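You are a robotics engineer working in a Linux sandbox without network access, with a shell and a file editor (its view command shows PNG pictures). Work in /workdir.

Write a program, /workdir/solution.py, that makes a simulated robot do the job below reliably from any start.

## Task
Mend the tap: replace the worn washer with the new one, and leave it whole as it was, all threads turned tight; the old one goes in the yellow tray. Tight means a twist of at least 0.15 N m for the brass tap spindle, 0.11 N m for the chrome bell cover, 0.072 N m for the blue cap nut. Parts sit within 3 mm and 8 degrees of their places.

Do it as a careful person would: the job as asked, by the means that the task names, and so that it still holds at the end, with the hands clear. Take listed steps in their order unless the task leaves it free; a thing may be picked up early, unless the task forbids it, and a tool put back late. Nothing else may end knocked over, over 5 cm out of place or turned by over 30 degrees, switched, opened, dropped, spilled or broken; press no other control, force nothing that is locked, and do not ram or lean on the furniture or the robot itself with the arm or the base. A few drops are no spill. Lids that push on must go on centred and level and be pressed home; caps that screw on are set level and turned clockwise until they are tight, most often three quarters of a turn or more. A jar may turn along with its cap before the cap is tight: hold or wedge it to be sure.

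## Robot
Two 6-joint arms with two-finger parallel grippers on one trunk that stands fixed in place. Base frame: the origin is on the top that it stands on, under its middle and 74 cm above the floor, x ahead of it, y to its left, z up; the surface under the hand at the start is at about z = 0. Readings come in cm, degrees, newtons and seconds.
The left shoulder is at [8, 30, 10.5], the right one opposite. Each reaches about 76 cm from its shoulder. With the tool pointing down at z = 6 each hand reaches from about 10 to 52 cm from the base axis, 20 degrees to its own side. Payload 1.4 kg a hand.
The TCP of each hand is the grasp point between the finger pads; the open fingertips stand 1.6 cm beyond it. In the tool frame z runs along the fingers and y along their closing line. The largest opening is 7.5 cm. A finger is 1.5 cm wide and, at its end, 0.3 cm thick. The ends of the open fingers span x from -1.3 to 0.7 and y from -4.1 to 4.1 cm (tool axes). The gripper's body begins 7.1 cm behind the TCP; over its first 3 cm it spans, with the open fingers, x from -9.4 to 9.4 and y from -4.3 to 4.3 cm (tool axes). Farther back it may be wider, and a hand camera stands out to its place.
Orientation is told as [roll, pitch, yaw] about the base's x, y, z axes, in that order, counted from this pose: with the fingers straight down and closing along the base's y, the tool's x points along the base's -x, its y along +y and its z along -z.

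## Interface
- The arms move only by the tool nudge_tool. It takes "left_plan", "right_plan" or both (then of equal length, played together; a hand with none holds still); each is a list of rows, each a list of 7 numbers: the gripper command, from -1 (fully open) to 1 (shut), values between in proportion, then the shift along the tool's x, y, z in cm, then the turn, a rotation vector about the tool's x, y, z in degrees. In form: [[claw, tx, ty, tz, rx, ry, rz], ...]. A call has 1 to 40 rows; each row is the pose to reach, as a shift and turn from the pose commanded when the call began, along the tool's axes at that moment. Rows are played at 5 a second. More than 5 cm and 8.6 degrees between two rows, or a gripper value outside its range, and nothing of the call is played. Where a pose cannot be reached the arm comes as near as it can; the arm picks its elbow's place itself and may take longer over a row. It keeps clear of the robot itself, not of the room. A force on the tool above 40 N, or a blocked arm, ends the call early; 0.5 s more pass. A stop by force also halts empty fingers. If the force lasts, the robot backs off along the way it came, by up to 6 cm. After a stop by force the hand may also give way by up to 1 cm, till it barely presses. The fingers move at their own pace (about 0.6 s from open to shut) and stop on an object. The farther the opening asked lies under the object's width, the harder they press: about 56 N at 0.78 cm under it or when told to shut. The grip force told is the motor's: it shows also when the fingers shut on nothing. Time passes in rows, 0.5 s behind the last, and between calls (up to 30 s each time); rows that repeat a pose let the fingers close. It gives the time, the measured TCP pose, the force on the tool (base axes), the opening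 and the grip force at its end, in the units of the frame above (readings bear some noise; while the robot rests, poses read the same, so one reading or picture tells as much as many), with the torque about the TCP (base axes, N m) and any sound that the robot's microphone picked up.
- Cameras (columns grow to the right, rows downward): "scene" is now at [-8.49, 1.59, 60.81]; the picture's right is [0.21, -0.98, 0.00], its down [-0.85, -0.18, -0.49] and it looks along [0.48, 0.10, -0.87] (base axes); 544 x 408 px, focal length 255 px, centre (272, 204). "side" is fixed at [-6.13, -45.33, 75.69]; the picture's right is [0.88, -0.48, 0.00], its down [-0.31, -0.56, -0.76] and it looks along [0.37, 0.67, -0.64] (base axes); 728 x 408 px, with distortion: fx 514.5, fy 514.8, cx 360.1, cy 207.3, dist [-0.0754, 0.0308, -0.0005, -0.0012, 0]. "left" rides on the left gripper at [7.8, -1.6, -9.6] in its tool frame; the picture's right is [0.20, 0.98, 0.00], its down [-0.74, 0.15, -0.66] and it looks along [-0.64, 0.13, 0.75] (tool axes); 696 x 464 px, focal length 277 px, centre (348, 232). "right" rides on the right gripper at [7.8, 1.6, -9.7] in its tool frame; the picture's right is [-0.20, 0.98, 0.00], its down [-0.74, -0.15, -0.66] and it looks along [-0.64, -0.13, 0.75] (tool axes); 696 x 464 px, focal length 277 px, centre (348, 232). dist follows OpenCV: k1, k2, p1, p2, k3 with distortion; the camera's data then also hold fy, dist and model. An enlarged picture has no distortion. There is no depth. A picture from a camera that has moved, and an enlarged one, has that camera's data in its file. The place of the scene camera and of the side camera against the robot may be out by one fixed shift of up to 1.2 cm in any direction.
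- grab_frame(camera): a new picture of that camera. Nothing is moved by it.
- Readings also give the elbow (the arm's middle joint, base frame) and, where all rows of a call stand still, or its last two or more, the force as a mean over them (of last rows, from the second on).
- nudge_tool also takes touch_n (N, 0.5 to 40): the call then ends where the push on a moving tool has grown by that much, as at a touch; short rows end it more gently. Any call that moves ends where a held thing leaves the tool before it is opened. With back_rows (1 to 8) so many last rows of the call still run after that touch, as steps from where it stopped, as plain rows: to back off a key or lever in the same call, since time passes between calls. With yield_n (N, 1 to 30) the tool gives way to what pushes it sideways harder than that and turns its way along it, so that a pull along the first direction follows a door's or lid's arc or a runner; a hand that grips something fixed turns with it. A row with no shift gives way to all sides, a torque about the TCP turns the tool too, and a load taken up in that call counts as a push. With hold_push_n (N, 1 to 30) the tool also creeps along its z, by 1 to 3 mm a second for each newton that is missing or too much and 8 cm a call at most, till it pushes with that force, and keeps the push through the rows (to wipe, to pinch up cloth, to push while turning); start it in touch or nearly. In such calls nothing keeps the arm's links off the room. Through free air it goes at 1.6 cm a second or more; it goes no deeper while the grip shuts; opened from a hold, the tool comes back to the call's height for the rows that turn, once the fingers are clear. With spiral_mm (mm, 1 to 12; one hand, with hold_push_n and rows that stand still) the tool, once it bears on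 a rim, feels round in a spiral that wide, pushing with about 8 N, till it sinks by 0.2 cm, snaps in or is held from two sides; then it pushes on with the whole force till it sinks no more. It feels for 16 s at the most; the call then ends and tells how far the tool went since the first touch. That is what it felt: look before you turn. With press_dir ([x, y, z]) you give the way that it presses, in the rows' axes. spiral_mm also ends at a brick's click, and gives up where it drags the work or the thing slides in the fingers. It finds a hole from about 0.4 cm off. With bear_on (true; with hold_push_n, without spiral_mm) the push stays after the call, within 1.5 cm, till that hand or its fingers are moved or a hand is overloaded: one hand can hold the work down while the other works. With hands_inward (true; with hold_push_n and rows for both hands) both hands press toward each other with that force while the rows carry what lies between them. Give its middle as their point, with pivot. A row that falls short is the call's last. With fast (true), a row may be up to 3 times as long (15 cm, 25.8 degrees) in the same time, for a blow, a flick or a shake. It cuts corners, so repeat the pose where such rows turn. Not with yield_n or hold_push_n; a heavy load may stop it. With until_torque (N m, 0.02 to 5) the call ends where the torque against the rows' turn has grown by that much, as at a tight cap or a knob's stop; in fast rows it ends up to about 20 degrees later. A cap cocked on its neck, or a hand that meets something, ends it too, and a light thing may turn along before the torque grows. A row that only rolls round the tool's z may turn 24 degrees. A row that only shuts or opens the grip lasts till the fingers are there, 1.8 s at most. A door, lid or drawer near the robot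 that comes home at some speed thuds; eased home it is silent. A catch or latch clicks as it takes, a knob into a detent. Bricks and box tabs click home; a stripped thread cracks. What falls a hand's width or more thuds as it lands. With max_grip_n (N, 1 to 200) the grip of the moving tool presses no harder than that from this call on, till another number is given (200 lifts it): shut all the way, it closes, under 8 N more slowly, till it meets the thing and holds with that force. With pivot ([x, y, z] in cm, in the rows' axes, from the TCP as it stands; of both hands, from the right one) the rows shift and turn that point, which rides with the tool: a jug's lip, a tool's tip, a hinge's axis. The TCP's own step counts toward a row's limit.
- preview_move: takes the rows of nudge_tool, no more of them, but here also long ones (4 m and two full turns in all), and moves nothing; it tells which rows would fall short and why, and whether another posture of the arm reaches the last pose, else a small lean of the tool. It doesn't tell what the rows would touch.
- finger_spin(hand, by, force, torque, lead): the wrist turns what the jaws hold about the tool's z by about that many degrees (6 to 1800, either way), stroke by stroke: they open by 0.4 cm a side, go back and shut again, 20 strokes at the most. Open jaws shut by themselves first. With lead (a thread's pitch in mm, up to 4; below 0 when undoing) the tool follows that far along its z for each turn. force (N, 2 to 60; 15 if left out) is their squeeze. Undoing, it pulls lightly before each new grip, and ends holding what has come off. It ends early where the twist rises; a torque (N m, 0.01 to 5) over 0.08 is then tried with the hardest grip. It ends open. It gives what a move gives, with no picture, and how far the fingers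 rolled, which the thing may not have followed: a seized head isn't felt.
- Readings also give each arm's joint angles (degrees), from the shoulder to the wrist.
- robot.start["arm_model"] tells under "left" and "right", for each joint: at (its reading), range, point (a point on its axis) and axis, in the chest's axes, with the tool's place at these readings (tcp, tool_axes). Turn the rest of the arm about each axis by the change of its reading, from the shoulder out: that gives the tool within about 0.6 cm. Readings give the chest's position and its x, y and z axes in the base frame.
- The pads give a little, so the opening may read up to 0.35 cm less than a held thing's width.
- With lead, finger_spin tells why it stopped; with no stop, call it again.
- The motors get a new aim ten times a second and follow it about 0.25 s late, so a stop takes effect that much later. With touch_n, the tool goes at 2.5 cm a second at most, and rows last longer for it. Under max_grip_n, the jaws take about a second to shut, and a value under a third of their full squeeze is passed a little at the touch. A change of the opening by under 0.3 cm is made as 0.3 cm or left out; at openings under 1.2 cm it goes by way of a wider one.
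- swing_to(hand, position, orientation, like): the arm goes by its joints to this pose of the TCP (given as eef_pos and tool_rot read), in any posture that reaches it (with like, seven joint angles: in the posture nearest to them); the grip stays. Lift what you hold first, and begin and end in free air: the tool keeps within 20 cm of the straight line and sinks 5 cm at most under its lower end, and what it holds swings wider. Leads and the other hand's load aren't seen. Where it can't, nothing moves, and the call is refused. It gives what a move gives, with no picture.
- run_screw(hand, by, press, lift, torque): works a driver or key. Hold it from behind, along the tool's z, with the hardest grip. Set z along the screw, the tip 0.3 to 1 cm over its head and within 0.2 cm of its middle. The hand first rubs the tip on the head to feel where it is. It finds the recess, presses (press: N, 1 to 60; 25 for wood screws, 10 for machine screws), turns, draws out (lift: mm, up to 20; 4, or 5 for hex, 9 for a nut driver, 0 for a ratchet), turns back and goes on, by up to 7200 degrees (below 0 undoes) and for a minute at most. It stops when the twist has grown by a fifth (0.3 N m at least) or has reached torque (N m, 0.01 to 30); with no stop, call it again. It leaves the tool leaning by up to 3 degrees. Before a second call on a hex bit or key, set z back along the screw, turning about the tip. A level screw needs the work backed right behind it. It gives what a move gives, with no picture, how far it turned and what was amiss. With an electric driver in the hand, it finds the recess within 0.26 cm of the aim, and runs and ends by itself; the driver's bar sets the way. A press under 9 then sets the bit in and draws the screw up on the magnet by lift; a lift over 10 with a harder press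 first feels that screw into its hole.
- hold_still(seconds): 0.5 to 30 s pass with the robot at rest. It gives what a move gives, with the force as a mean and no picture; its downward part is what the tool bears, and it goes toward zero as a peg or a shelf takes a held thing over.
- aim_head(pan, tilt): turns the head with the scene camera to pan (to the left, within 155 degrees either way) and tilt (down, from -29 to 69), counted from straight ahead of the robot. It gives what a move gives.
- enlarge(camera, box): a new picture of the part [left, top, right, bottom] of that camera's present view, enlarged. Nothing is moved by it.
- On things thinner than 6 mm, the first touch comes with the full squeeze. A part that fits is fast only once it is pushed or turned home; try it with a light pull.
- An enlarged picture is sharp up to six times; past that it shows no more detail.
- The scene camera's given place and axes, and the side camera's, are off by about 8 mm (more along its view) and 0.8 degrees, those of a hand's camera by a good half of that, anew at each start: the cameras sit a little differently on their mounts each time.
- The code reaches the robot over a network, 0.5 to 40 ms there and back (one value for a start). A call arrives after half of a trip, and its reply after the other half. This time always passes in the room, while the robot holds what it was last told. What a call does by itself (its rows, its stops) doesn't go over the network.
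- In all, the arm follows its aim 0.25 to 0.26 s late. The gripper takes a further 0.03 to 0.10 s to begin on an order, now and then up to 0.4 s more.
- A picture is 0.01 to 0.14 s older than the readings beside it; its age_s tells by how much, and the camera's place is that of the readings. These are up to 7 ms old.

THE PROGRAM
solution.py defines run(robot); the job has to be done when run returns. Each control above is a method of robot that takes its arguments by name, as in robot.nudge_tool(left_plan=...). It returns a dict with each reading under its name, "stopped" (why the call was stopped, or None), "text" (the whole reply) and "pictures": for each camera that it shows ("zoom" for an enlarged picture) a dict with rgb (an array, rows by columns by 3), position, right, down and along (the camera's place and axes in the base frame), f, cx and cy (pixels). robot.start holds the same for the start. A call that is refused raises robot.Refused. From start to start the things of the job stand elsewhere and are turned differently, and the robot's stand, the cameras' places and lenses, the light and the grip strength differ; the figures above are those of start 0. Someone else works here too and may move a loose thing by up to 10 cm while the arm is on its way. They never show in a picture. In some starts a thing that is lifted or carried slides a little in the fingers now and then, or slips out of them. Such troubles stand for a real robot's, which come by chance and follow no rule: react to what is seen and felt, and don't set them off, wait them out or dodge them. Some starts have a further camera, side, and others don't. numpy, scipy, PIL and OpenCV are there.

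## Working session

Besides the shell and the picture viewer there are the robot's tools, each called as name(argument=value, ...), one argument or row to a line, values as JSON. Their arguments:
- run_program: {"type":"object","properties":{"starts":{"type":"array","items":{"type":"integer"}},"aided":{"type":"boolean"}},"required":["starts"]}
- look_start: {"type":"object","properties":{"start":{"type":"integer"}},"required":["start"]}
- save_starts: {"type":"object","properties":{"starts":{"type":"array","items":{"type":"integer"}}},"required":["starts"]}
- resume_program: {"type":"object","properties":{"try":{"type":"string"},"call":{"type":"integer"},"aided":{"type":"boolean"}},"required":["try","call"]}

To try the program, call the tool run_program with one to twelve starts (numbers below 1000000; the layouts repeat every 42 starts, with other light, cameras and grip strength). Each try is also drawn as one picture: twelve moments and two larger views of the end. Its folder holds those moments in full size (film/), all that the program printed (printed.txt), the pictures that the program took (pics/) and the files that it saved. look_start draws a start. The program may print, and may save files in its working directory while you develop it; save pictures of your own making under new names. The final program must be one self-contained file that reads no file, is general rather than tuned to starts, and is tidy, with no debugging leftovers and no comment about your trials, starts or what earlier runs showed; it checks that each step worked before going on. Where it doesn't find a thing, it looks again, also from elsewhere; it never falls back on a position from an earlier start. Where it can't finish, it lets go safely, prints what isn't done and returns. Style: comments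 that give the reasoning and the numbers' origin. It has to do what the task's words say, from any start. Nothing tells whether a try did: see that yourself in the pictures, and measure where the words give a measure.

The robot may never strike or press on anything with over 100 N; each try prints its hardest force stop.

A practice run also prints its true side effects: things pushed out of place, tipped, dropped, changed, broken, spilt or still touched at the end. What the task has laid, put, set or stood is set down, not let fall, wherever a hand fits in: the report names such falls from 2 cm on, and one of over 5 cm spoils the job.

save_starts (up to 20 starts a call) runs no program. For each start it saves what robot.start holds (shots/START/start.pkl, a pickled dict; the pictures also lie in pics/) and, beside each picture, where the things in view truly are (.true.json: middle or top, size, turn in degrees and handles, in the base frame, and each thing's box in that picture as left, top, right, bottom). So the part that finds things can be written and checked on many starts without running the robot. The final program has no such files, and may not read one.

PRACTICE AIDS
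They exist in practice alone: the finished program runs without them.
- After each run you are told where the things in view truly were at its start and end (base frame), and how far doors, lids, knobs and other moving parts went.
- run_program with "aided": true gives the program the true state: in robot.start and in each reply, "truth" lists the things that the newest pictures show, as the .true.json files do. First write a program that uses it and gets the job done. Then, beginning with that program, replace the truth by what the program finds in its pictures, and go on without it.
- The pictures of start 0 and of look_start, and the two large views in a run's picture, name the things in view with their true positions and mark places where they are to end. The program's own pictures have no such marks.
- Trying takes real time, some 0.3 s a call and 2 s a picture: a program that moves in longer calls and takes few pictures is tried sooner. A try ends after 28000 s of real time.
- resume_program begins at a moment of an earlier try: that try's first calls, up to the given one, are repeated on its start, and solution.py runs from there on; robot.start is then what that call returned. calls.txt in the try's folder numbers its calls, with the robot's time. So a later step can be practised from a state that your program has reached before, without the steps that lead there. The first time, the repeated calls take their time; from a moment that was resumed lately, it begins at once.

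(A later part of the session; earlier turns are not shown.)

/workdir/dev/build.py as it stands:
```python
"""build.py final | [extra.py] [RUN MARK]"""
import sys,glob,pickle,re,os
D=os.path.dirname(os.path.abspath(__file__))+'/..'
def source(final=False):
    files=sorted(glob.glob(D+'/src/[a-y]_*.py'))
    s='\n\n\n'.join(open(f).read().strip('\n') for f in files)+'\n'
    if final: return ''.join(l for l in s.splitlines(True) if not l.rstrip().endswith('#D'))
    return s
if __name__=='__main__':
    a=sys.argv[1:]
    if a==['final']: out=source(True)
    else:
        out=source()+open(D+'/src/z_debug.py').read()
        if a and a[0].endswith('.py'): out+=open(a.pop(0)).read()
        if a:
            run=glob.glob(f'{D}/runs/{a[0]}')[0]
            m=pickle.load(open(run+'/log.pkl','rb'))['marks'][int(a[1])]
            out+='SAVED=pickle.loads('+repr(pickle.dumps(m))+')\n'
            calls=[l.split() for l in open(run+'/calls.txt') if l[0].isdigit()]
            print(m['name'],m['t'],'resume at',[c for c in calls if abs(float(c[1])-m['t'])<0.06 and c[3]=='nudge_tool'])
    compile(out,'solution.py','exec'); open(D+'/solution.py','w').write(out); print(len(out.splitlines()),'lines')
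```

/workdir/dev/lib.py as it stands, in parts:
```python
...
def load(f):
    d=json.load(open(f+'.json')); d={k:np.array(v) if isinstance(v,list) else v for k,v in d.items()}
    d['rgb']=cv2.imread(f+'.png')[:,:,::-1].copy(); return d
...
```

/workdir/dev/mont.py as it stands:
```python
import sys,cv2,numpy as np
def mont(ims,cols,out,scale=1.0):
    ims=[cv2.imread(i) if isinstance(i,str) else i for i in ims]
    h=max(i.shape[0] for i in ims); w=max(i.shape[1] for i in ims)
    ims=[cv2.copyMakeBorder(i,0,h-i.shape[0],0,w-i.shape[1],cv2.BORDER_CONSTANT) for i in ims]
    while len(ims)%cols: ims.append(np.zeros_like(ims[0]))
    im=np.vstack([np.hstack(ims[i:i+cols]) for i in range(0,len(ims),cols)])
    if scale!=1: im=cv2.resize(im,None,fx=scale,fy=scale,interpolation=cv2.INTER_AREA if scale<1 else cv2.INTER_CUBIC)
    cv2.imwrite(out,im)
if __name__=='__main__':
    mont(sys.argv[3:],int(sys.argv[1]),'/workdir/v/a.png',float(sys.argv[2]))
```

```bash
cd /workdir; cut -c1-200 runs/026_start4/out.txt | awk '$1>440' | grep -v "^ *[0-9.]* tap " | head -230
```

```text
 440.9 slid? 0.72 0.7 [ 0.    0.    0.01 -0.12  0.24  0.  ]
 440.9 held new washer q 0.72 [ 0.01  0.    0.   -0.06  0.1   0.  ]
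 440.9 align new washer 7.35 [-0.01 -0.  ]
 442.8 TRY new washer 7.0 (-0.15, 0) 0 6.35
 444.3 seated 5.82
 446.9 on tap new washer q 0.92 [ 0.01 -0.    0.1  -0.01  0.02 -0.  ]
 446.9    CHECK new washer err [ 0.   -0.   -0.05] true [0.  0.  7.3] tilt 0.67 0 yaw 88.95 10.0
 446.9 MARK 8 fit the spindle 
 449.7 loose spindle q 0.72 [ 0.01 -0.02 -0.01 -0.1  -0.07  0.03]
 457.0 closed spindle 2.37
 458.1 slid? 0.72 0.74 [-0.26  0.02  0.12  0.07 -1.12 -0.15]
 458.1 held spindle q 0.72 [-0.23  0.03  0.09 -0.03 -0.32 -0.87]
 458.1    CHECK spindle err [ 0.03 -0.23  0.17] true [ -3.21 -18.48   6.3 ] tilt 0.33 1 yaw 28.54 29.0
 461.1 slid? 0.71 0.71 [-0.03  0.    0.01 -0.08  0.04  1.11]
 461.1 held spindle q 0.71 [-0.03  0.    0.01 -0.07  0.02  1.12]
 466.6 held spindle q 0.79 [-0.01 -0.01  0.02 -0.05 -0.35 -0.74]
 466.6 align spindle 9.35 [-0.01 -0.01]
 468.3 TRY spindle 9.0 (0, 0) 0 8.29
 473.6 TRY thread spindle (0, 0) 6.97 6.94
 474.9 pull 0.06
 481.4 stroke spindle 6.93 False 0.07 2.35 [-0.04 -0.2   0.12 -0.89  0.23  0.79]
 487.1 stroke spindle 6.88 False 0.07 2.34 [-0.1  -0.21  0.04 -0.75  0.39  0.64]
 492.5 stroke spindle 6.83 False 0.07 2.34 [-0.03 -0.12  0.14 -0.82  0.22  0.49]
 498.1 stroke spindle 6.78 False 0.09 2.34 [-0.07 -0.15  0.11 -0.87  0.32  0.77]
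 503.8 stroke spindle 6.73 False 0.1 2.34 [-0.09 -0.16  0.15 -0.76  0.29  0.96]
 509.6 stroke spindle 6.68 False 0.03 2.34 [-0.09 -0.2   0.13 -1.2   0.32  0.61]
 515.4 stroke spindle 6.63 False 0.07 2.37 [-0.04 -0.11  0.06 -0.57  0.35  0.53]
 521.0 stroke spindle 6.58 False -0.02 2.35 [-0.07 -0.17  0.03 -0.97  0.34  0.88]
 526.7 stroke spindle 6.53 False 0.02 2.34 [-0.1  -0.19  0.08 -0.71  0.18  0.58]
 534.7 stroke spindle 6.48 False 0.01 2.34 [-0.12 -0.19  0.09 -1.18  0.41  0.59]
 542.6 stroke spindle 6.43 False 0.1 2.34 [-0.06 -0.21  0.03 -1.12  0.59  0.84]
 546.3 STOP stopped in row 4 (left hand): the torque grew by the amount asked; the commanded pose is now the measured one
 547.9 stroke spindle 6.43 True -0.13 2.35 [0. 0. 0. 0. 0. 0.]
 549.7 snug spindle 38.98 0.29 0.35 2.31
 550.6 snug spindle 34.98 0.41 0.35 2.31
 555.4 on tap spindle q 0.55 [ 0.01 -0.    0.04  0.11 -0.23  2.8 ]
 555.4    CHECK spindle err [-0. -0.  0.] true [ 0.   0.  10.2] tilt 0.57 0 yaw 95.79 97.0
 555.4 MARK 9 fit the bell cover 
 558.4 loose bell cover q 0.83 [ 0.07  0.04 -0.05 -0.02  0.09  0.  ]
 563.8 closed bell cover 4.31
 564.9 held bell cover q 0.9 [-0.05  0.02  0.18  0.18 -0.22 -0.  ]
 564.9    CHECK bell cover err [-0.21  0.08  0.15] true [-14.9    4.42   4.7 ] tilt 0.82 1 yaw 66.68 61.0
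 568.0 held bell cover q 0.88 [-0.01 -0.05  0.01  0.04 -0.02  0.  ]
 573.3 held bell cover q 0.88 [ 0.02  0.04 -0.02  0.03  0.14  0.  ]
 573.3 align bell cover 9.65 [-0.09  0.12]
 576.7 held bell cover q 0.89 [ 0.    0.   -0.    0.05  0.01  0.  ]
 576.7 align bell cover 9.65 [-0.04  0.01]
 578.5 TRY bell cover 9.3 (0, 0) 0 8.64
 580.0 TRY bell cover 8.4 (0, 0) 0 7.67
 581.5 TRY bell cover 7.4 (0, 0) 0 6.91
 586.1 TRY thread bell cover (0, 0) 6.6 6.52
 587.6 pull 0.07
 594.0 stroke bell cover 6.57 False 0.04 4.3 [-0.07 -0.07  0.3  -0.93 -0.03  0.59]
 599.6 stroke bell cover 6.52 False 0.07 4.31 [-0.15 -0.16  0.42 -1.16 -0.17  0.75]
 605.2 stroke bell cover 6.47 False 0.03 4.3 [-0.14 -0.13  0.33 -1.08 -0.3   0.87]
 610.9 stroke bell cover 6.42 False 0.06 4.3 [-0.13 -0.11  0.42 -0.95 -0.13  0.61]
 616.3 stroke bell cover 6.37 False 0.02 4.33 [-0.09 -0.06  0.3  -0.84 -0.16  0.8 ]
 622.0 stroke bell cover 6.32 False 0.05 4.3 [-0.1  -0.07  0.25 -0.67 -0.2   0.39]
 629.6 stroke bell cover 6.27 False 0.01 4.3 [-0.05  0.01  0.34 -0.73  0.02  0.45]
 637.8 stroke bell cover 6.22 False 0.01 4.31 [-0.07 -0.12  0.37 -1.18 -0.16  0.55]
 641.6 STOP stopped in row 6 (left hand): the torque grew by the amount asked; the commanded pose is now the measured one
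 644.0 stroke bell cover 6.21 True -0.16 4.3 [0. 0. 0. 0. 0. 0.]
 645.8 snug bell cover 24.66 0.4 0.25 4.27
 650.2 on tap bell cover q 0.9 [ 0.    0.01  0.02  0.04  0.02 -0.  ]
 650.2    CHECK bell cover err [-0.    0.   -0.05] true [0.  0.  8.6] tilt 0.32 0 yaw 86.05 93.0
 650.2 MARK 10 fit the handle 
 653.0 loose handle q 0.85 [-0.01  0.02 -0.03 -0.06 -0.   -0.01]
 658.4 closed handle 2.46
 659.5 held handle q 0.85 [ 0.12  0.01  0.19  0.09 -0.37  0.43]
 659.5    CHECK handle err [-0.39  0.28  0.05] true [-6.31 12.63  3.  ] tilt 0.28 1 yaw 61.43 61.0
 662.6 held handle q 0.8 [-0.03 -0.    0.01 -0.1   0.03 -0.12]
 662.6 square [(np.float64(0.45), -33), (np.float64(0.13), -4), (np.float64(0.07), 25)]
 662.6 square  q 0.45 [ 0.02  0.03  0.   -0.    0.    1.44]
 667.8 held handle q 0.82 [ 0.04 -0.02 -0.02 -0.08  0.06 -0.02]
 667.8 align handle 14.35 [ 0.05 -0.11]
 671.2 held handle q 0.81 [-0.03  0.02  0.02  0.02  0.02  0.01]
 671.2 align handle 14.35 [0.04 0.03]
 676.1 TRY handle 14.0 (0, 0) 0 13.09
 677.4 TRY handle 12.95 (0, 0) 0 12.95
 681.9 held handle q 0.86 [-0.    0.    0.    0.02  0.08  0.03]
 681.9 align handle 13.3 [-0.01  0.05]
 684.1 held handle q 0.83 [-0.02  0.02  0.    0.    0.02 -0.  ]
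 684.1 align handle 13.3 [0.02 0.05]
 686.8 TRY handle 12.95 (0, 0) 6 12.96
 691.5 held handle q 0.81 [ 0.02 -0.02 -0.    0.06  0.07  0.02]
 691.5 align handle 13.3 [-0.07 -0.03]
 694.9 held handle q 0.84 [-0.01 -0.01  0.   -0.   -0.03 -0.01]
 694.9 align handle 13.3 [ 0.02 -0.03]
 696.7 TRY handle 12.95 (0, 0) -6 12.95
 699.0 held handle q 0.82 [ 0.    0.01 -0.   -0.08  0.02 -0.04]
 699.0 align handle 13.3 [0.03 0.01]
 700.8 TRY handle 12.95 (0, 0) 0 13.02
 705.4 held handle q 0.84 [ 0.01  0.   -0.    0.05  0.    0.01]
 705.4 align handle 13.3 [-0.03  0.07]
 707.7 held handle q 0.82 [-0.    0.    0.    0.06  0.03  0.08]
 707.7 align handle 13.3 [0.05 0.02]
 712.6 TRY handle 12.95 (0, 0) 12 12.9
 718.6 held handle q 0.83 [-0.06 -0.07  0.02 -0.15 -0.21 -0.24]
 718.6 align handle 13.3 [0.14 0.13]
 722.1 held handle q 0.81 [ 0.03  0.04  0.   -0.14  0.03 -0.02]
 722.1 align handle 13.3 [-0.04 -0.05]
 726.8 TRY handle 12.95 (0, 0) -12 13.02
 731.4 held handle q 0.86 [ 0.02  0.02 -0.01 -0.07 -0.08  0.05]
 731.4 align handle 13.3 [-0.04 -0.09]
 734.8 held handle q 0.84 [ 0.    0.    0.    0.06  0.03 -0.03]
 734.8 align handle 13.3 [-0.1  -0.22]
 739.6 TRY handle 12.95 (0, 0) 30 13.02
 743.7 held handle q 0.82 [-0.01  0.    0.01  0.03 -0.02  0.01]
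 743.7 align handle 13.3 [0.1  0.13]
 747.1 held handle q 0.85 [ 0.   -0.01 -0.    0.04  0.01  0.01]
 747.1 align handle 13.3 [ 0.08 -0.01]
 752.1 TRY handle 12.95 (0, 0) -30 13.06
 757.4 held handle q 0.84 [ 0.02  0.01 -0.03  0.05  0.1   0.02]
 757.4 align handle 13.3 [-0.12 -0.13]
 758.6 held handle q 0.86 [ 0.    0.    0.01  0.   -0.04  0.04]
 758.6 align handle 13.3 [-0.05 -0.07]
 761.3 TRY handle 12.95 (0, 0) 24 12.93
 765.6 held handle q 0.86 [-0.02 -0.01  0.02 -0.02 -0.13 -0.06]
 765.6 align handle 13.3 [0.13 0.19]
 769.1 held handle q 0.85 [ 0.   -0.   -0.    0.03 -0.    0.06]
 769.1 align handle 13.3 [ 0.03 -0.06]
 774.1 TRY handle 12.95 (0, 0) -24 12.99
 779.1 held handle q 0.88 [ 0.    0.01 -0.01 -0.02 -0.02  0.05]
 779.1 align handle 13.3 [-0.13 -0.08]
 782.6 held handle q 0.82 [ 0.01 -0.01 -0.    0.01  0.01  0.04]
 782.6 align handle 13.3 [-0.05  0.08]
 787.4 TRY handle 12.95 (0, 0) 36 12.99
 792.2 held handle q 0.84 [-0.01 -0.    0.    0.06 -0.02 -0.14]
 792.2 align handle 13.3 [0.09 0.11]
 795.7 held handle q 0.83 [-0.    0.01  0.    0.04  0.06  0.03]
 795.7 align handle 13.3 [0.02 0.13]
 800.6 TRY handle 12.95 (0, 0) -36 13.0
 805.9 held handle q 0.85 [ 0.01 -0.   -0.01  0.01  0.15  0.05]
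 805.9 align handle 13.3 [-0.07 -0.21]
 809.3 held handle q 0.85 [-0.    0.01 -0.   -0.09 -0.05 -0.03]
 809.3 align handle 13.3 [-0.02 -0.08]
 814.5 TRY handle 12.95 (0, 0) 18 12.93
 820.6 held handle q 0.81 [-0.04 -0.   -0.04 -0.02 -0.17 -0.09]
 820.6 align handle 13.3 [0.1  0.21]
 824.0 held handle q 0.84 [ 0.04 -0.01  0.06  0.02 -0.13  0.11]
 824.0 align handle 13.3 [-0.01 -0.03]
 825.9 TRY handle 12.95 (0, 0) -18 13.0
 831.1 held handle q 0.87 [ 0.01 -0.01 -0.01  0.08  0.12  0.06]
 831.1 align handle 13.3 [-0.04 -0.1 ]
 834.6 held handle q 0.87 [-0.    0.01  0.   -0.   -0.    0.01]
 834.6 align handle 13.3 [-0.    0.04]
 836.4 TRY handle 12.95 (0, 0) 42 13.05
 841.0 held handle q 0.86 [-0.   -0.   -0.01 -0.06  0.08 -0.12]
 841.0 align handle 13.3 [ 0.03 -0.02]
 843.0 TRY handle 12.95 (0, 0) -42 13.0
 844.5 MARK 11 mishap the handle does not go on
 847.1 held handle q 0.86 [-0.    0.    0.01 -0.04  0.13 -0.06]
 849.0 held handle q 0.81 [-0.   -0.01 -0.01 -0.   -0.21  0.1 ]
 849.0 square [(np.float64(0.42), -33), (np.float64(0.11), -4), (np.float64(0.13), 25)]
 849.0 square  q 0.42 [ 0.03  0.02  0.01  0.   -0.    1.93]
 854.2 held handle q 0.81 [ 0.02  0.01 -0.01  0.03  0.    0.02]
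 854.2 align handle 14.35 [0.09 0.  ]
 857.7 held handle q 0.83 [-0.02  0.04 -0.02  0.03 -0.06  0.08]
 857.7 align handle 14.35 [ 0.07 -0.02]
 861.6 TRY handle 14.0 (0, 0) 0 13.44
 863.1 TRY handle 12.95 (0, 0) 0 12.98
 867.7 held handle q 0.84 [ 0.01 -0.04  0.02  0.06  0.11 -0.02]
 867.7 align handle 13.3 [-0.08  0.1 ]
 871.2 held handle q 0.84 [ 0.   -0.    0.    0.02 -0.06  0.01]
 871.2 align handle 13.3 [0.09 0.02]
 876.1 TRY handle 12.95 (0, 0) 6 12.41
 877.5 seated 12.16
 880.7 on tap handle q 0.91 [-0.    0.    0.   -0.02  0.03 -0.07]
 880.7    CHECK handle err [0. 0. 0.] true [ 0.   0.  12.7] tilt 0.3 0 yaw 13.52 14.0
 880.7 MARK 12 fit the cap nut 
 883.6 loose cap nut q 0.87 [-0.11  0.01  0.02  0.04  0.    0.  ]
 888.8 closed cap nut 1.97
 889.9 slid? 0.63 0.62 [-0.13  0.04  0.18 -0.12 -1.32 -0.  ]
 889.9 held cap nut q 0.63 [ 0.06  0.07 -0.01  0.03 -0.32  0.  ]
 889.9    CHECK cap nut err [ 0.08 -0.13 -0.07] true [  1.79 -14.     3.1 ] tilt 0.3 1 yaw 39.83 30.0
 893.1 slid? 0.51 0.55 [-0.02 -0.01  0.01  0.13 -1.43  0.  ]
 893.1 held cap nut q 0.51 [-0.05 -0.01  0.03  0.07 -0.29  0.  ]
 897.6 held cap nut q 0.75 [-0.25 -0.03  0.25  0.25 -0.29  0.  ]
 897.6 align cap nut 14.34 [0.31 0.11]
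 899.9 slid? 0.72 0.72 [-0.15 -0.03  0.04 -0.51 -4.87  0.  ]
 899.9 held cap nut q 0.72 [-0.02 -0.    0.02  0.23 -0.09  0.  ]
 899.9 align cap nut 14.34 [ 0.03 -0.01]
 905.2 TRY thread cap nut (0, 0) 13.83 13.82
 906.5 pull 0.07
 913.0 stroke cap nut 13.74 False 0.06 1.89 [-0.08 -0.2  -0.03 -0.56  0.28  0.14]
 918.5 stroke cap nut 13.72 False 0.06 2.0 [-0.02 -0.08 -0.16  0.19  0.38  0.03]
 923.9 stroke cap nut 13.69 False 0.03 1.96 [-0.03 -0.09 -0.1  -0.37  0.23  0.23]
 929.4 stroke cap nut 13.66 False 0.05 1.9 [-0.05 -0.06 -0.05  0.04  0.11  0.4 ]
 934.8 stroke cap nut 13.64 False 0.03 2.0 [-0.06 -0.04 -0.11  0.14  0.08  0.39]
 940.3 stroke cap nut 13.61 False 0.02 1.9 [-0.06 -0.07 -0.1  -0.28  0.09  0.44]
 945.7 stroke cap nut 13.58 False 0.03 1.95 [-0.05 -0.04 -0.08 -0.23  0.28  0.49]
 951.1 stroke cap nut 13.56 False 0.02 2.0 [-0.04 -0.07 -0.04 -0.49  0.16  0.26]
 956.6 stroke cap nut 13.53 False 0.02 1.89 [-0.02 -0.06 -0.15 -0.3   0.11  0.04]
 962.0 stroke cap nut 13.5 False 0.01 1.95 [-0.05 -0.07 -0.03 -0.26  0.19  0.32]
 967.5 stroke cap nut 13.48 False 0.05 2.0 [-0.06 -0.13 -0.06 -0.26  0.2   0.22]
 973.1 stroke cap nut 13.45 False 0.03 1.89 [-0.06 -0.07 -0.   -0.19  0.08  0.24]
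 978.6 stroke cap nut 13.42 False 0.03 1.97 [-0.05 -0.11 -0.11 -0.14  0.26  0.29]
 984.0 stroke cap nut 13.4 False 0.03 1.99 [-0.05 -0.04 -0.08 -0.08  0.15  0.11]
 989.6 stroke cap nut 13.37 False 0.04 1.88 [-0.07 -0.15 -0.11 -0.48  0.15  0.35]
 997.3 stroke cap nut 13.34 False 0.01 1.97 [-0.02 -0.11 -0.05 -0.12  0.36  0.27]
1005.0 stroke cap nut 13.32 False 0.06 1.99 [-0.04 -0.12 -0.01 -0.14  0.26  0.29]
1008.5 STOP stopped in row 6 (left hand): the torque grew by the amount asked; the commanded pose is now the measured one
1010.6 stroke cap nut 13.31 True -0.13 1.88 [0. 0. 0. 0. 0. 0.]
1012.5 snug cap nut 22.0 0.19 0.19 1.85
1014.3 snug cap nut 18.0 0.15 0.19 1.85
1015.2 snug cap nut 14.0 0.21 0.19 1.85
1018.8 on tap cap nut q 0.76 [-0.01 -0.    0.01 -0.01 -0.05  0.  ]
1018.8    CHECK cap nut err [-0. -0.  0.] true [ 0.   0.  14.2] tilt 0.13 0 yaw 75.84 82.0
1018.8 MARK 13 take the hand away 
1022.1 DONE
1022.1 cpu 29.81
```

View /workdir/runs/026_start4/film.png

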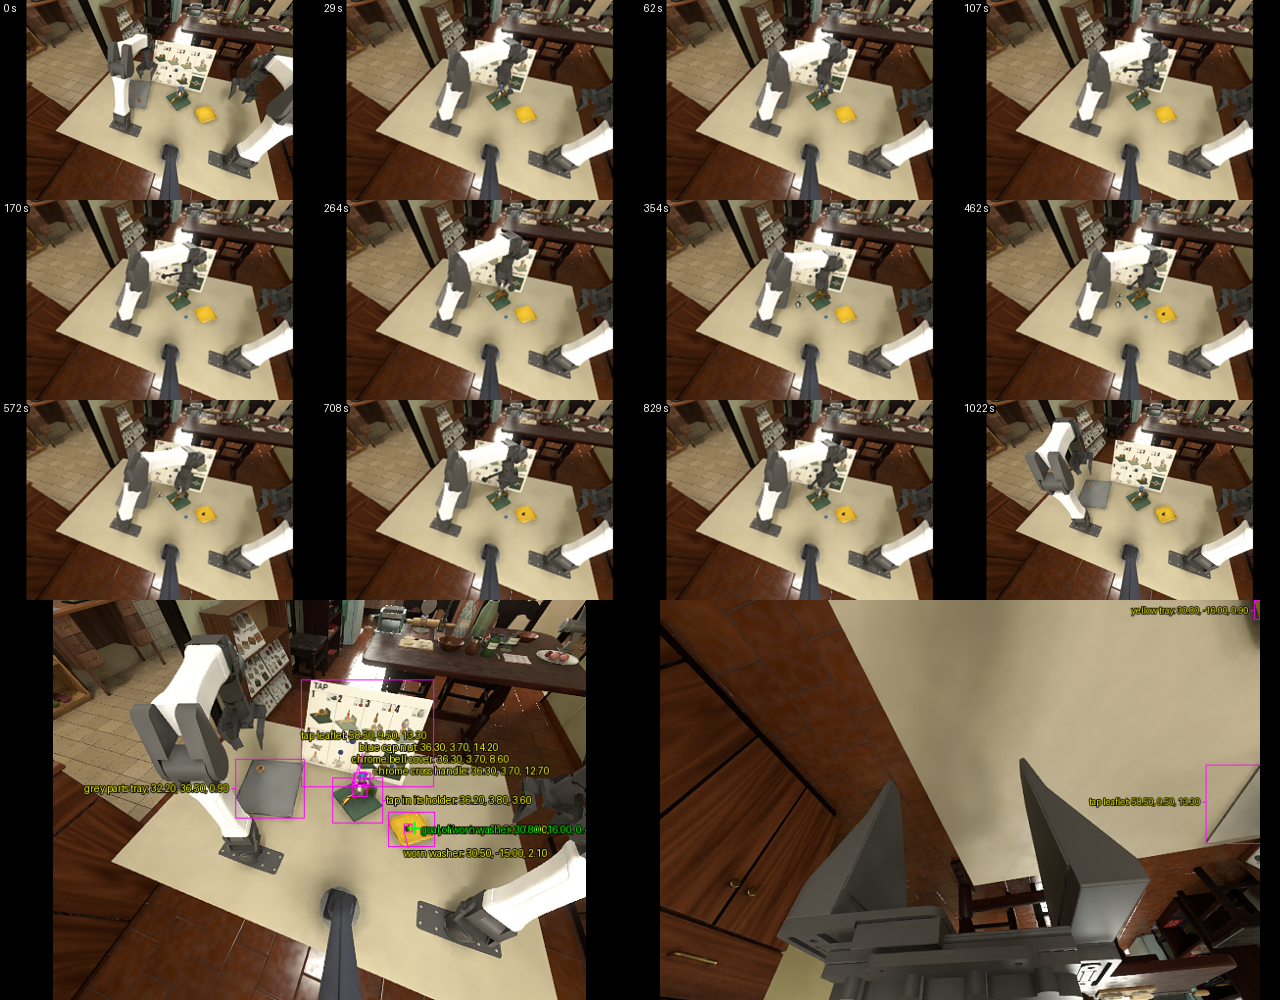

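```bash
cd /workdir
python3 - <<'EOF'
import json
d=json.load(open('/workdir/shots/4/pics/000_scene.true.json'))
print({k:(v if k!='things' else [ (t['name'],[x for x in t if x not in ('name','centre','size','yaw','tilt','box','foot_top_z')]) for t in v]) for k,v in d.items()})
EOF
echo; cut -c1-170 runs/026_start4/out.txt | awk '$1<441' | grep -v "^ *[0-9.]* tap " | grep -v pull| head -90; echo; cut -c1-170 runs/026_start13/out.txt; echo; cut -c1-170 runs/026_start29/out.txt | grep -v pull | tail -32
```

```text
{'time_s': 0.0, 'things': [('tap in its holder', []), ('new washer', []), ('chrome cross handle', []), ('chrome bell cover', []), ('blue cap nut', []), ('canilla scrap', ['top']), ('grey parts tray', []), ('yellow tray', []), ('tap leaflet', [])]}

   0.0 MARK 0 look the things over 
   0.0 find_tap  q 0.6 [-0.01 -0.08 -0.    0.    0.   -3.89]
   5.3 survey  q 0.91 [-1.98 -0.3   0.2  -0.21 -3.78  3.08]
   8.6 survey  q 0.86 [-0.47 -0.27 -0.2  -3.93 -1.95  1.76]
  12.7 survey  q 0.89 [ 1.01  1.62 -1.04  1.73 -2.54 -0.68]
  15.5 survey  q 0.92 [-0.51 -0.04 -0.44 -1.38 -3.79  0.2 ]
  15.5 fingers  q 0.97 [0.52 0.04 0.81 0.04 0.46 0.21]
  15.5 offsets [  -0.      0.45    0.33    3.15   -0.4     1.8    35.13    3.21 -130.23] cost 3.03
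  15.5 find_tap  q 0.63 [ 0.1  -0.15 -0.    0.   -0.   -4.62]
  15.5 tray 0.98 [ 30.  -16.6   0. ] 125.0
  15.5 suspects new washer scene [(array([25.19, 29.21]), 17.0)]
  15.5 find new washer q 0.71 [ 0.42  0.24  0.   -0.02 -0.02 -0.28]
  15.5    CHECK new washer err [ 0.29 -0.19 -0.25] true [-10.55  26.15   2.2 ] tilt 0.02 0 yaw 129.94 52.0
  15.5 MARK 1 take off the cap nut 
  18.9 on tap cap nut q 0.81 [-0.   -0.01  0.    0.01 -0.02  0.  ]
  26.7 closed cap nut 1.9
 140.8 off cap nut 13.81
 144.2 slid? 0.65 0.65 [-0.02  0.11  0.04  0.04 -3.08 -0.  ]
 144.2 held cap nut q 0.65 [-0.05  0.1   0.07  0.04 -0.07 -0.  ]
 144.2    CHECK cap nut err [-0.02  0.05  0.13] true [-0.15 -0.13 15.7 ] tilt 0.63 0 yaw 60.86 50.0
 147.3 slid? 0.63 0.68 [ 0.2   0.06 -0.19  0.03  0.03 -0.  ]
 147.3 held cap nut q 0.63 [ 0.14  0.04 -0.13 -0.    0.06 -0.  ]
 148.5 MARK 2 mishap something is in the way of the cap nut
 151.9 held cap nut q 0.75 [ 0.12  0.02 -0.12 -0.07  0.    0.  ]
 154.8 slid? 0.66 0.65 [ 0.04  0.03 -0.03 -0.   -0.72 -0.  ]
 154.8 held cap nut q 0.66 [ 0.02  0.02  0.   -0.01 -0.1  -0.  ]
 160.5 set cap nut [-0.04 -0.01 -0.11] 0.39 [-0.01  0.15  0.64 -0.    0.01  0.  ]
 163.6 loose cap nut q 0.82 [ 0.   -0.01  0.09 -0.02 -0.    0.  ]
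 163.6    CHECK cap nut err [ 0.15 -0.03 -0.02] true [  1.82 -13.97   0.9 ] tilt 0.02 0 yaw 40.24 30.0
 163.6 MARK 3 take off the handle 
 166.2 on tap handle q 0.88 [-0.    0.    0.   -0.   -0.07  0.08]
 173.9 closed handle 2.41
 176.9 slid? 0.68 0.84 [ 0.16 -0.02 -0.03  0.91 -3.6  -1.18]
 176.9 held handle q 0.84 [ 0.16 -0.02 -0.03  0.91 -3.6  -1.18]
 176.9    CHECK handle err [-0.06  0.04  0.05] true [ 0.14 -0.15 15.3 ] tilt 3.8 4 yaw 41.23 42.0
 180.6 held handle q 0.84 [ 0.05  0.02 -0.04  0.21  0.07  0.13]
 185.0 set handle [ 0.18 -0.11 -0.02] 0.5 [ 0.17 -0.02  0.37  0.04 -0.13  0.02]
 188.1 loose handle q 0.87 [ 0.   -0.02  0.04 -0.05 -0.    0.56]
 188.1    CHECK handle err [-0.31  0.04  0.06] true [-6.41 12.58  0.6 ] tilt 0.05 0 yaw 61.1 61.0
 188.1 MARK 4 take off the bell cover 
 190.8 on tap bell cover q 0.91 [-0.    0.01  0.01  0.05  0.05 -0.  ]
 199.4 closed bell cover 4.31
 261.9 off bell cover 6.71
 265.9 slid? 0.43 0.55 [-0.24  0.11  0.28 -0.1   0.23  0.  ]
 265.9 held bell cover q 0.43 [-0.02  0.07  0.01 -0.23 -0.21  0.  ]
 265.9    CHECK bell cover err [ 0.03 -0.02  0.03] true [-0.14  0.01 16.9 ] tilt 0.43 0 yaw 60.66 55.0
 269.6 held bell cover q 0.92 [ 0.04  0.14 -0.05  0.48 -0.03 -0.  ]
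 274.0 set bell cover [0.14 0.07 0.01] 0.19 [0.03 0.04 0.46 0.07 0.08 0.2 ]
 277.4 loose bell cover q 0.85 [ 0.05 -0.12 -0.    0.1   0.12  0.  ]
 277.4    CHECK bell cover err [-0.28 -0.12  0.01] true [-14.61   4.47   2.4 ] tilt 0.16 0 yaw 66.68 61.0
 277.4 MARK 5 take off the spindle 
 279.9 on tap spindle q 0.67 [ 0.01 -0.01  0.06 -0.13 -0.16  0.25]
 288.1 closed spindle 2.37
 370.4 off spindle 7.11
 373.9 slid? 0.74 0.71 [-0.02  0.19 -0.16  1.06 -2.18 -0.86]
 373.9 held spindle q 0.74 [ 0.    0.19 -0.19  0.87 -1.34 -0.56]
 373.9    CHECK spindle err [-0.02 -0.05 -0.06] true [ 0.01  0.14 13.1 ] tilt 0.68 0 yaw 57.86 58.0
 377.0 slid? 0.73 0.72 [-0.01  0.01  0.02  0.08 -0.12 -0.13]
 377.0 held spindle q 0.73 [-0.    0.01  0.02  0.08 -0.14 -0.09]
 381.6 set spindle [-0.09  0.15  0.1 ] 0.19 [-0.03  0.1   0.51  0.1   0.03 -0.  ]
 385.4 loose spindle q 0.69 [-0.03 -0.19 -0.04 -0.38 -0.2   0.08]
 385.4    CHECK spindle err [ 0.17 -0.16  0.05] true [ -3.17 -18.4    3.8 ] tilt 0.43 0 yaw 29.69 29.0
 385.4 MARK 6 put the worn washer in the yellow tray 
 387.8 on tap worn washer q 0.9 [ 0.   -0.01  0.12 -0.    0.02  0.  ]
 394.9 closed worn washer 0.6
 396.9 held worn washer q 0.88 [ 0.04  0.02 -0.08  0.11 -0.15 -0.  ]
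 396.9    CHECK worn washer err [ 0.14  0.08 -0.03] true [-0.07 -0.07  9.2 ] tilt 0.81 0 yaw 0.07 0.0
 399.3 tray [(np.float32(0.8632855), array([-0.4, -0.4,  0. ])), (np.float32(0.096551724), array([-9.2, 13.2,  0. ]))]
 401.3 held worn washer q 0.78 [ 0.21  0.04 -0.17  0.02  0.62 -0.  ]
 404.6 set worn washer [ 0.23 -0.02 -0.04] 0.23 [ 0.06 -0.14  0.61 -0.45 -0.21  0.  ]
 407.7 loose worn washer q 0.84 [ 0.12 -0.2  -0.06 -0.15  0.1  -0.  ]
 407.7    CHECK worn washer err [ 0.47 -0.15 -0.25] true [ 14.01 -13.68   2.1 ] tilt 0.18 0 yaw -20.4 -20.0
 407.7 MARK 7 fit the new washer 
 412.2 loose new washer q 0.9 [-0.51  0.55  0.18  0.12 -0.12  0.  ]
 418.9 closed new washer 0.59
 420.1 held new washer q 0.87 [-0.2   0.03  0.12  0.06 -0.09  0.  ]
 420.1    CHECK new washer err [-0.11  0.2   0.39] true [-10.06  26.55   4.9 ] tilt 0.18 0 yaw 130.19 52.0
 423.5 slid? 0.69 0.63 [-0.14 -0.04  0.23 -0.06  1.35  0.  ]
 423.5 held new washer q 0.69 [-0.14 -0.03  0.21 -0.05  0.79 -0.  ]
 427.9 held new washer q 0.75 [-0.09 -0.02  0.08 -0.28  0.17 -0.  ]
 427.9 align new washer 7.35 [ 0.06 -0.03]
 431.2 slid? 0.73 0.74 [ -0.01  -0.     0.05  -0.18 -13.84  -0.  ]
 431.2 held new washer q 0.73 [-0.01 -0.    0.01 -0.03  0.22  0.  ]
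 431.2 align new washer 7.35 [0.14 0.01]
 436.3 TRY new washer 7.0 (0, 0) 0 7.18
 440.9 slid? 0.72 0.7 [ 0.    0.    0.01 -0.12  0.24  0.  ]
 440.9 held new washer q 0.72 [ 0.01  0.    0.   -0.06  0.1   0.  ]
 440.9 align new washer 7.35 [-0.01 -0.  ]

   0.0 MARK 0 look the things over 
   0.0 find_tap  q 0.47 [-0.    0.59 -0.   -0.   -0.    7.62]
   0.0 find_tap  q 0.17 [ 0.04 -0.01 -0.    0.   -0.    4.49]
   0.0 find_tap  q 0.55 [ 0.   -0.67  0.    0.    0.    1.83]
   5.9 survey  q 0.86 [-0.15 -0.33  0.79  0.72  0.18 -0.59]
   9.1 survey  q 0.87 [ 0.01 -0.88  0.57  1.16  0.11 -0.67]
  13.2 survey  q 0.84 [-1.19  0.92  1.09  0.81  0.14  0.05]
  16.1 survey  q 0.9 [-0.14 -0.56  0.68  0.65  0.62 -0.93]
  16.1 fingers  q 0.96 [-0.05 -0.05  0.59 -0.1   0.1   0.02]
  16.1 offsets [  -0.01    0.23   -0.4    -0.27   -0.09   -2.43   39.45    8.   -155.24] cost 3.64
  16.1 find_tap  q 0.44 [ 0.96 -0.75 -0.   -0.    0.   -1.07]
  16.1 find_tap  q 0.18 [ 0.06 -0.32  0.    0.    0.    4.47]
  20.6 find_tap  q 0.48 [-0.01  0.59 -0.   -0.   -0.    7.6 ]
  20.6 find_tap  q 0.18 [ 0.06 -0.32  0.    0.    0.    4.48]
  24.8 find_tap  q 0.17 [-0.38 -1.22  0.   -0.    0.    4.48]
  24.8 find_tap  q 0.0 [0. 0. 0. 0. 0. 0.]
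  28.1 find_tap  q 0.39 [ 0.09  1.21 -0.    0.    0.    3.63]
  28.1 find_tap  q 0.0 [0. 0. 0. 0. 0. 0.]
  32.0 find_tap  q 0.49 [-0.01  0.59 -0.   -0.   -0.    7.59]
  32.0 find_tap  q 0.17 [ 0.04 -0.01 -0.    0.   -0.    4.5 ]
  37.0 find_tap  q 0.18 [ 0.06 -0.24  0.    0.   -0.    4.47]
  37.0 find_tap  q 0.0 [0. 0. 0. 0. 0. 0.]
  37.0 GAVE UP the tap is nowhere to be seen
  43.9 cpu 11.17

  15.5 offsets [ -0.    -0.15   0.87   3.52   1.26   2.23  33.72  19.84 -94.45] cost 5.4
  15.5 find_tap  q 0.6 [-0.05 -0.14 -0.   -0.    0.    0.52]
  15.5 tray 0.96 [27.2 -1.4  0. ] 80.0
  15.5 suspects new washer scene [(array([18.4 , 35.21]), 10.3)]
  15.5 find new washer q 0.84 [ 0.43  0.42 -0.   -0.01 -0.02  0.58]
  15.5    CHECK new washer err [ 0.2  -0.01 -0.26] true [-7.5  20.45  2.2 ] tilt 0.02 0 yaw 95.03 4.0
  15.5 MARK 1 take off the cap nut 
  19.1 tap  q 0.82 [ 0.    0.01  0.07 -0.39  0.01 -0.17]
  19.1 on tap cap nut q 0.67 [-0.    0.01  0.02  0.03  0.02  0.  ]
  25.9 closed cap nut 1.94
 142.3 off cap nut 13.83
 145.6 held cap nut q 0.76 [-0.04  0.05 -0.03 -0.02  0.03  0.  ]
 145.6    CHECK cap nut err [0.02 0.06 0.01] true [ 0.28  0.1  15.5 ] tilt 0.38 1 yaw 60.69 48.0
 149.0 slid? 0.67 0.72 [ 0.28  0.03 -0.51 -0.08  1.66  0.  ]
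 149.0 held cap nut q 0.67 [ 0.09  0.01 -0.32 -0.02  0.09 -0.  ]
 153.7 set cap nut [-0.01 -0.06  0.13] 0.48 [-0.03  0.09  0.69  0.08  0.07 -0.  ]
 156.9 loose cap nut q 0.77 [ 0.01  0.01  0.08 -0.04  0.03 -0.  ]
 156.9    CHECK cap nut err [ 0.27 -0.15  0.09] true [ -4.07 -14.05   0.9 ] tilt 0.05 0 yaw 31.74 21.0
 156.9 MARK 2 take off the handle 
 159.6 tap  q 0.83 [ 0.02  0.2   0.01 -0.35 -0.17  0.26]
 159.6 on tap handle q 0.82 [-0.   -0.01  0.    0.01  0.   -0.15]
 167.3 closed handle 2.42
 170.0 slid? 0.57 0.77 [ 0.11  0.03 -0.01  0.13 -4.09 -0.55]
 170.0 held handle q 0.77 [ 0.11  0.03 -0.01  0.13 -4.09 -0.55]
 170.0    CHECK handle err [-0.12  0.04  0.  ] true [ 0.07 -0.19 15.3 ] tilt 4.23 5 yaw 28.37 28.0
 184.6 GAVE UP there is no room for the handle
 196.5 slid? 0.6 0.77 [ 0.03  0.01 -0.14 -0.26 -5.19  0.3 ]
 196.5 held handle q 0.77 [ 0.03  0.01 -0.14 -0.26 -5.19  0.3 ]
 200.2 set handle [ 0.18 -0.07  0.42] 0.34 [ 0.04 -0.18  0.44  0.   -0.01  0.1 ]
 203.4 loose handle q 0.78 [-0.    0.03  0.04 -0.15  0.02 -0.  ]
 203.4    CHECK handle err [ 0.33 -0.32  0.34] true [  5.56 -19.67   0.6 ] tilt 0.15 0 yaw -13.89 -14.0
 207.8 cpu 7.2
```

```bash
cd /workdir; python3 dev/lib.py 3 0.7 026_start13:find_tap::0:33 026_start4:find_tap; cp v/a.png v/b.png; ls runs/026_start29 runs/026_start9 | grep map; python3 dev/mont.py 3 1.5 runs/026_start29/map*.png runs/026_start9/map_spots_3*.png
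```

```text
15
map_spots_146.png
map_spots_170.png
map_spots_173.png
map_spots_176.png
map_spots_178.png
map_spots_181.png
map_spots_185.png
map_spots_187.png
map_spots_191.png
map_spots_194.png
map_spots_154.png
map_spots_176.png
map_spots_266.png
map_spots_370.png
map_spots_373.png
map_spots_376.png
map_spots_378.png
map_spots_381.png
map_spots_384.png
map_spots_387.png
map_spots_390.png
map_spots_392.png
map_spots_394.png
map_spots_397.png
map_spots_401.png
```

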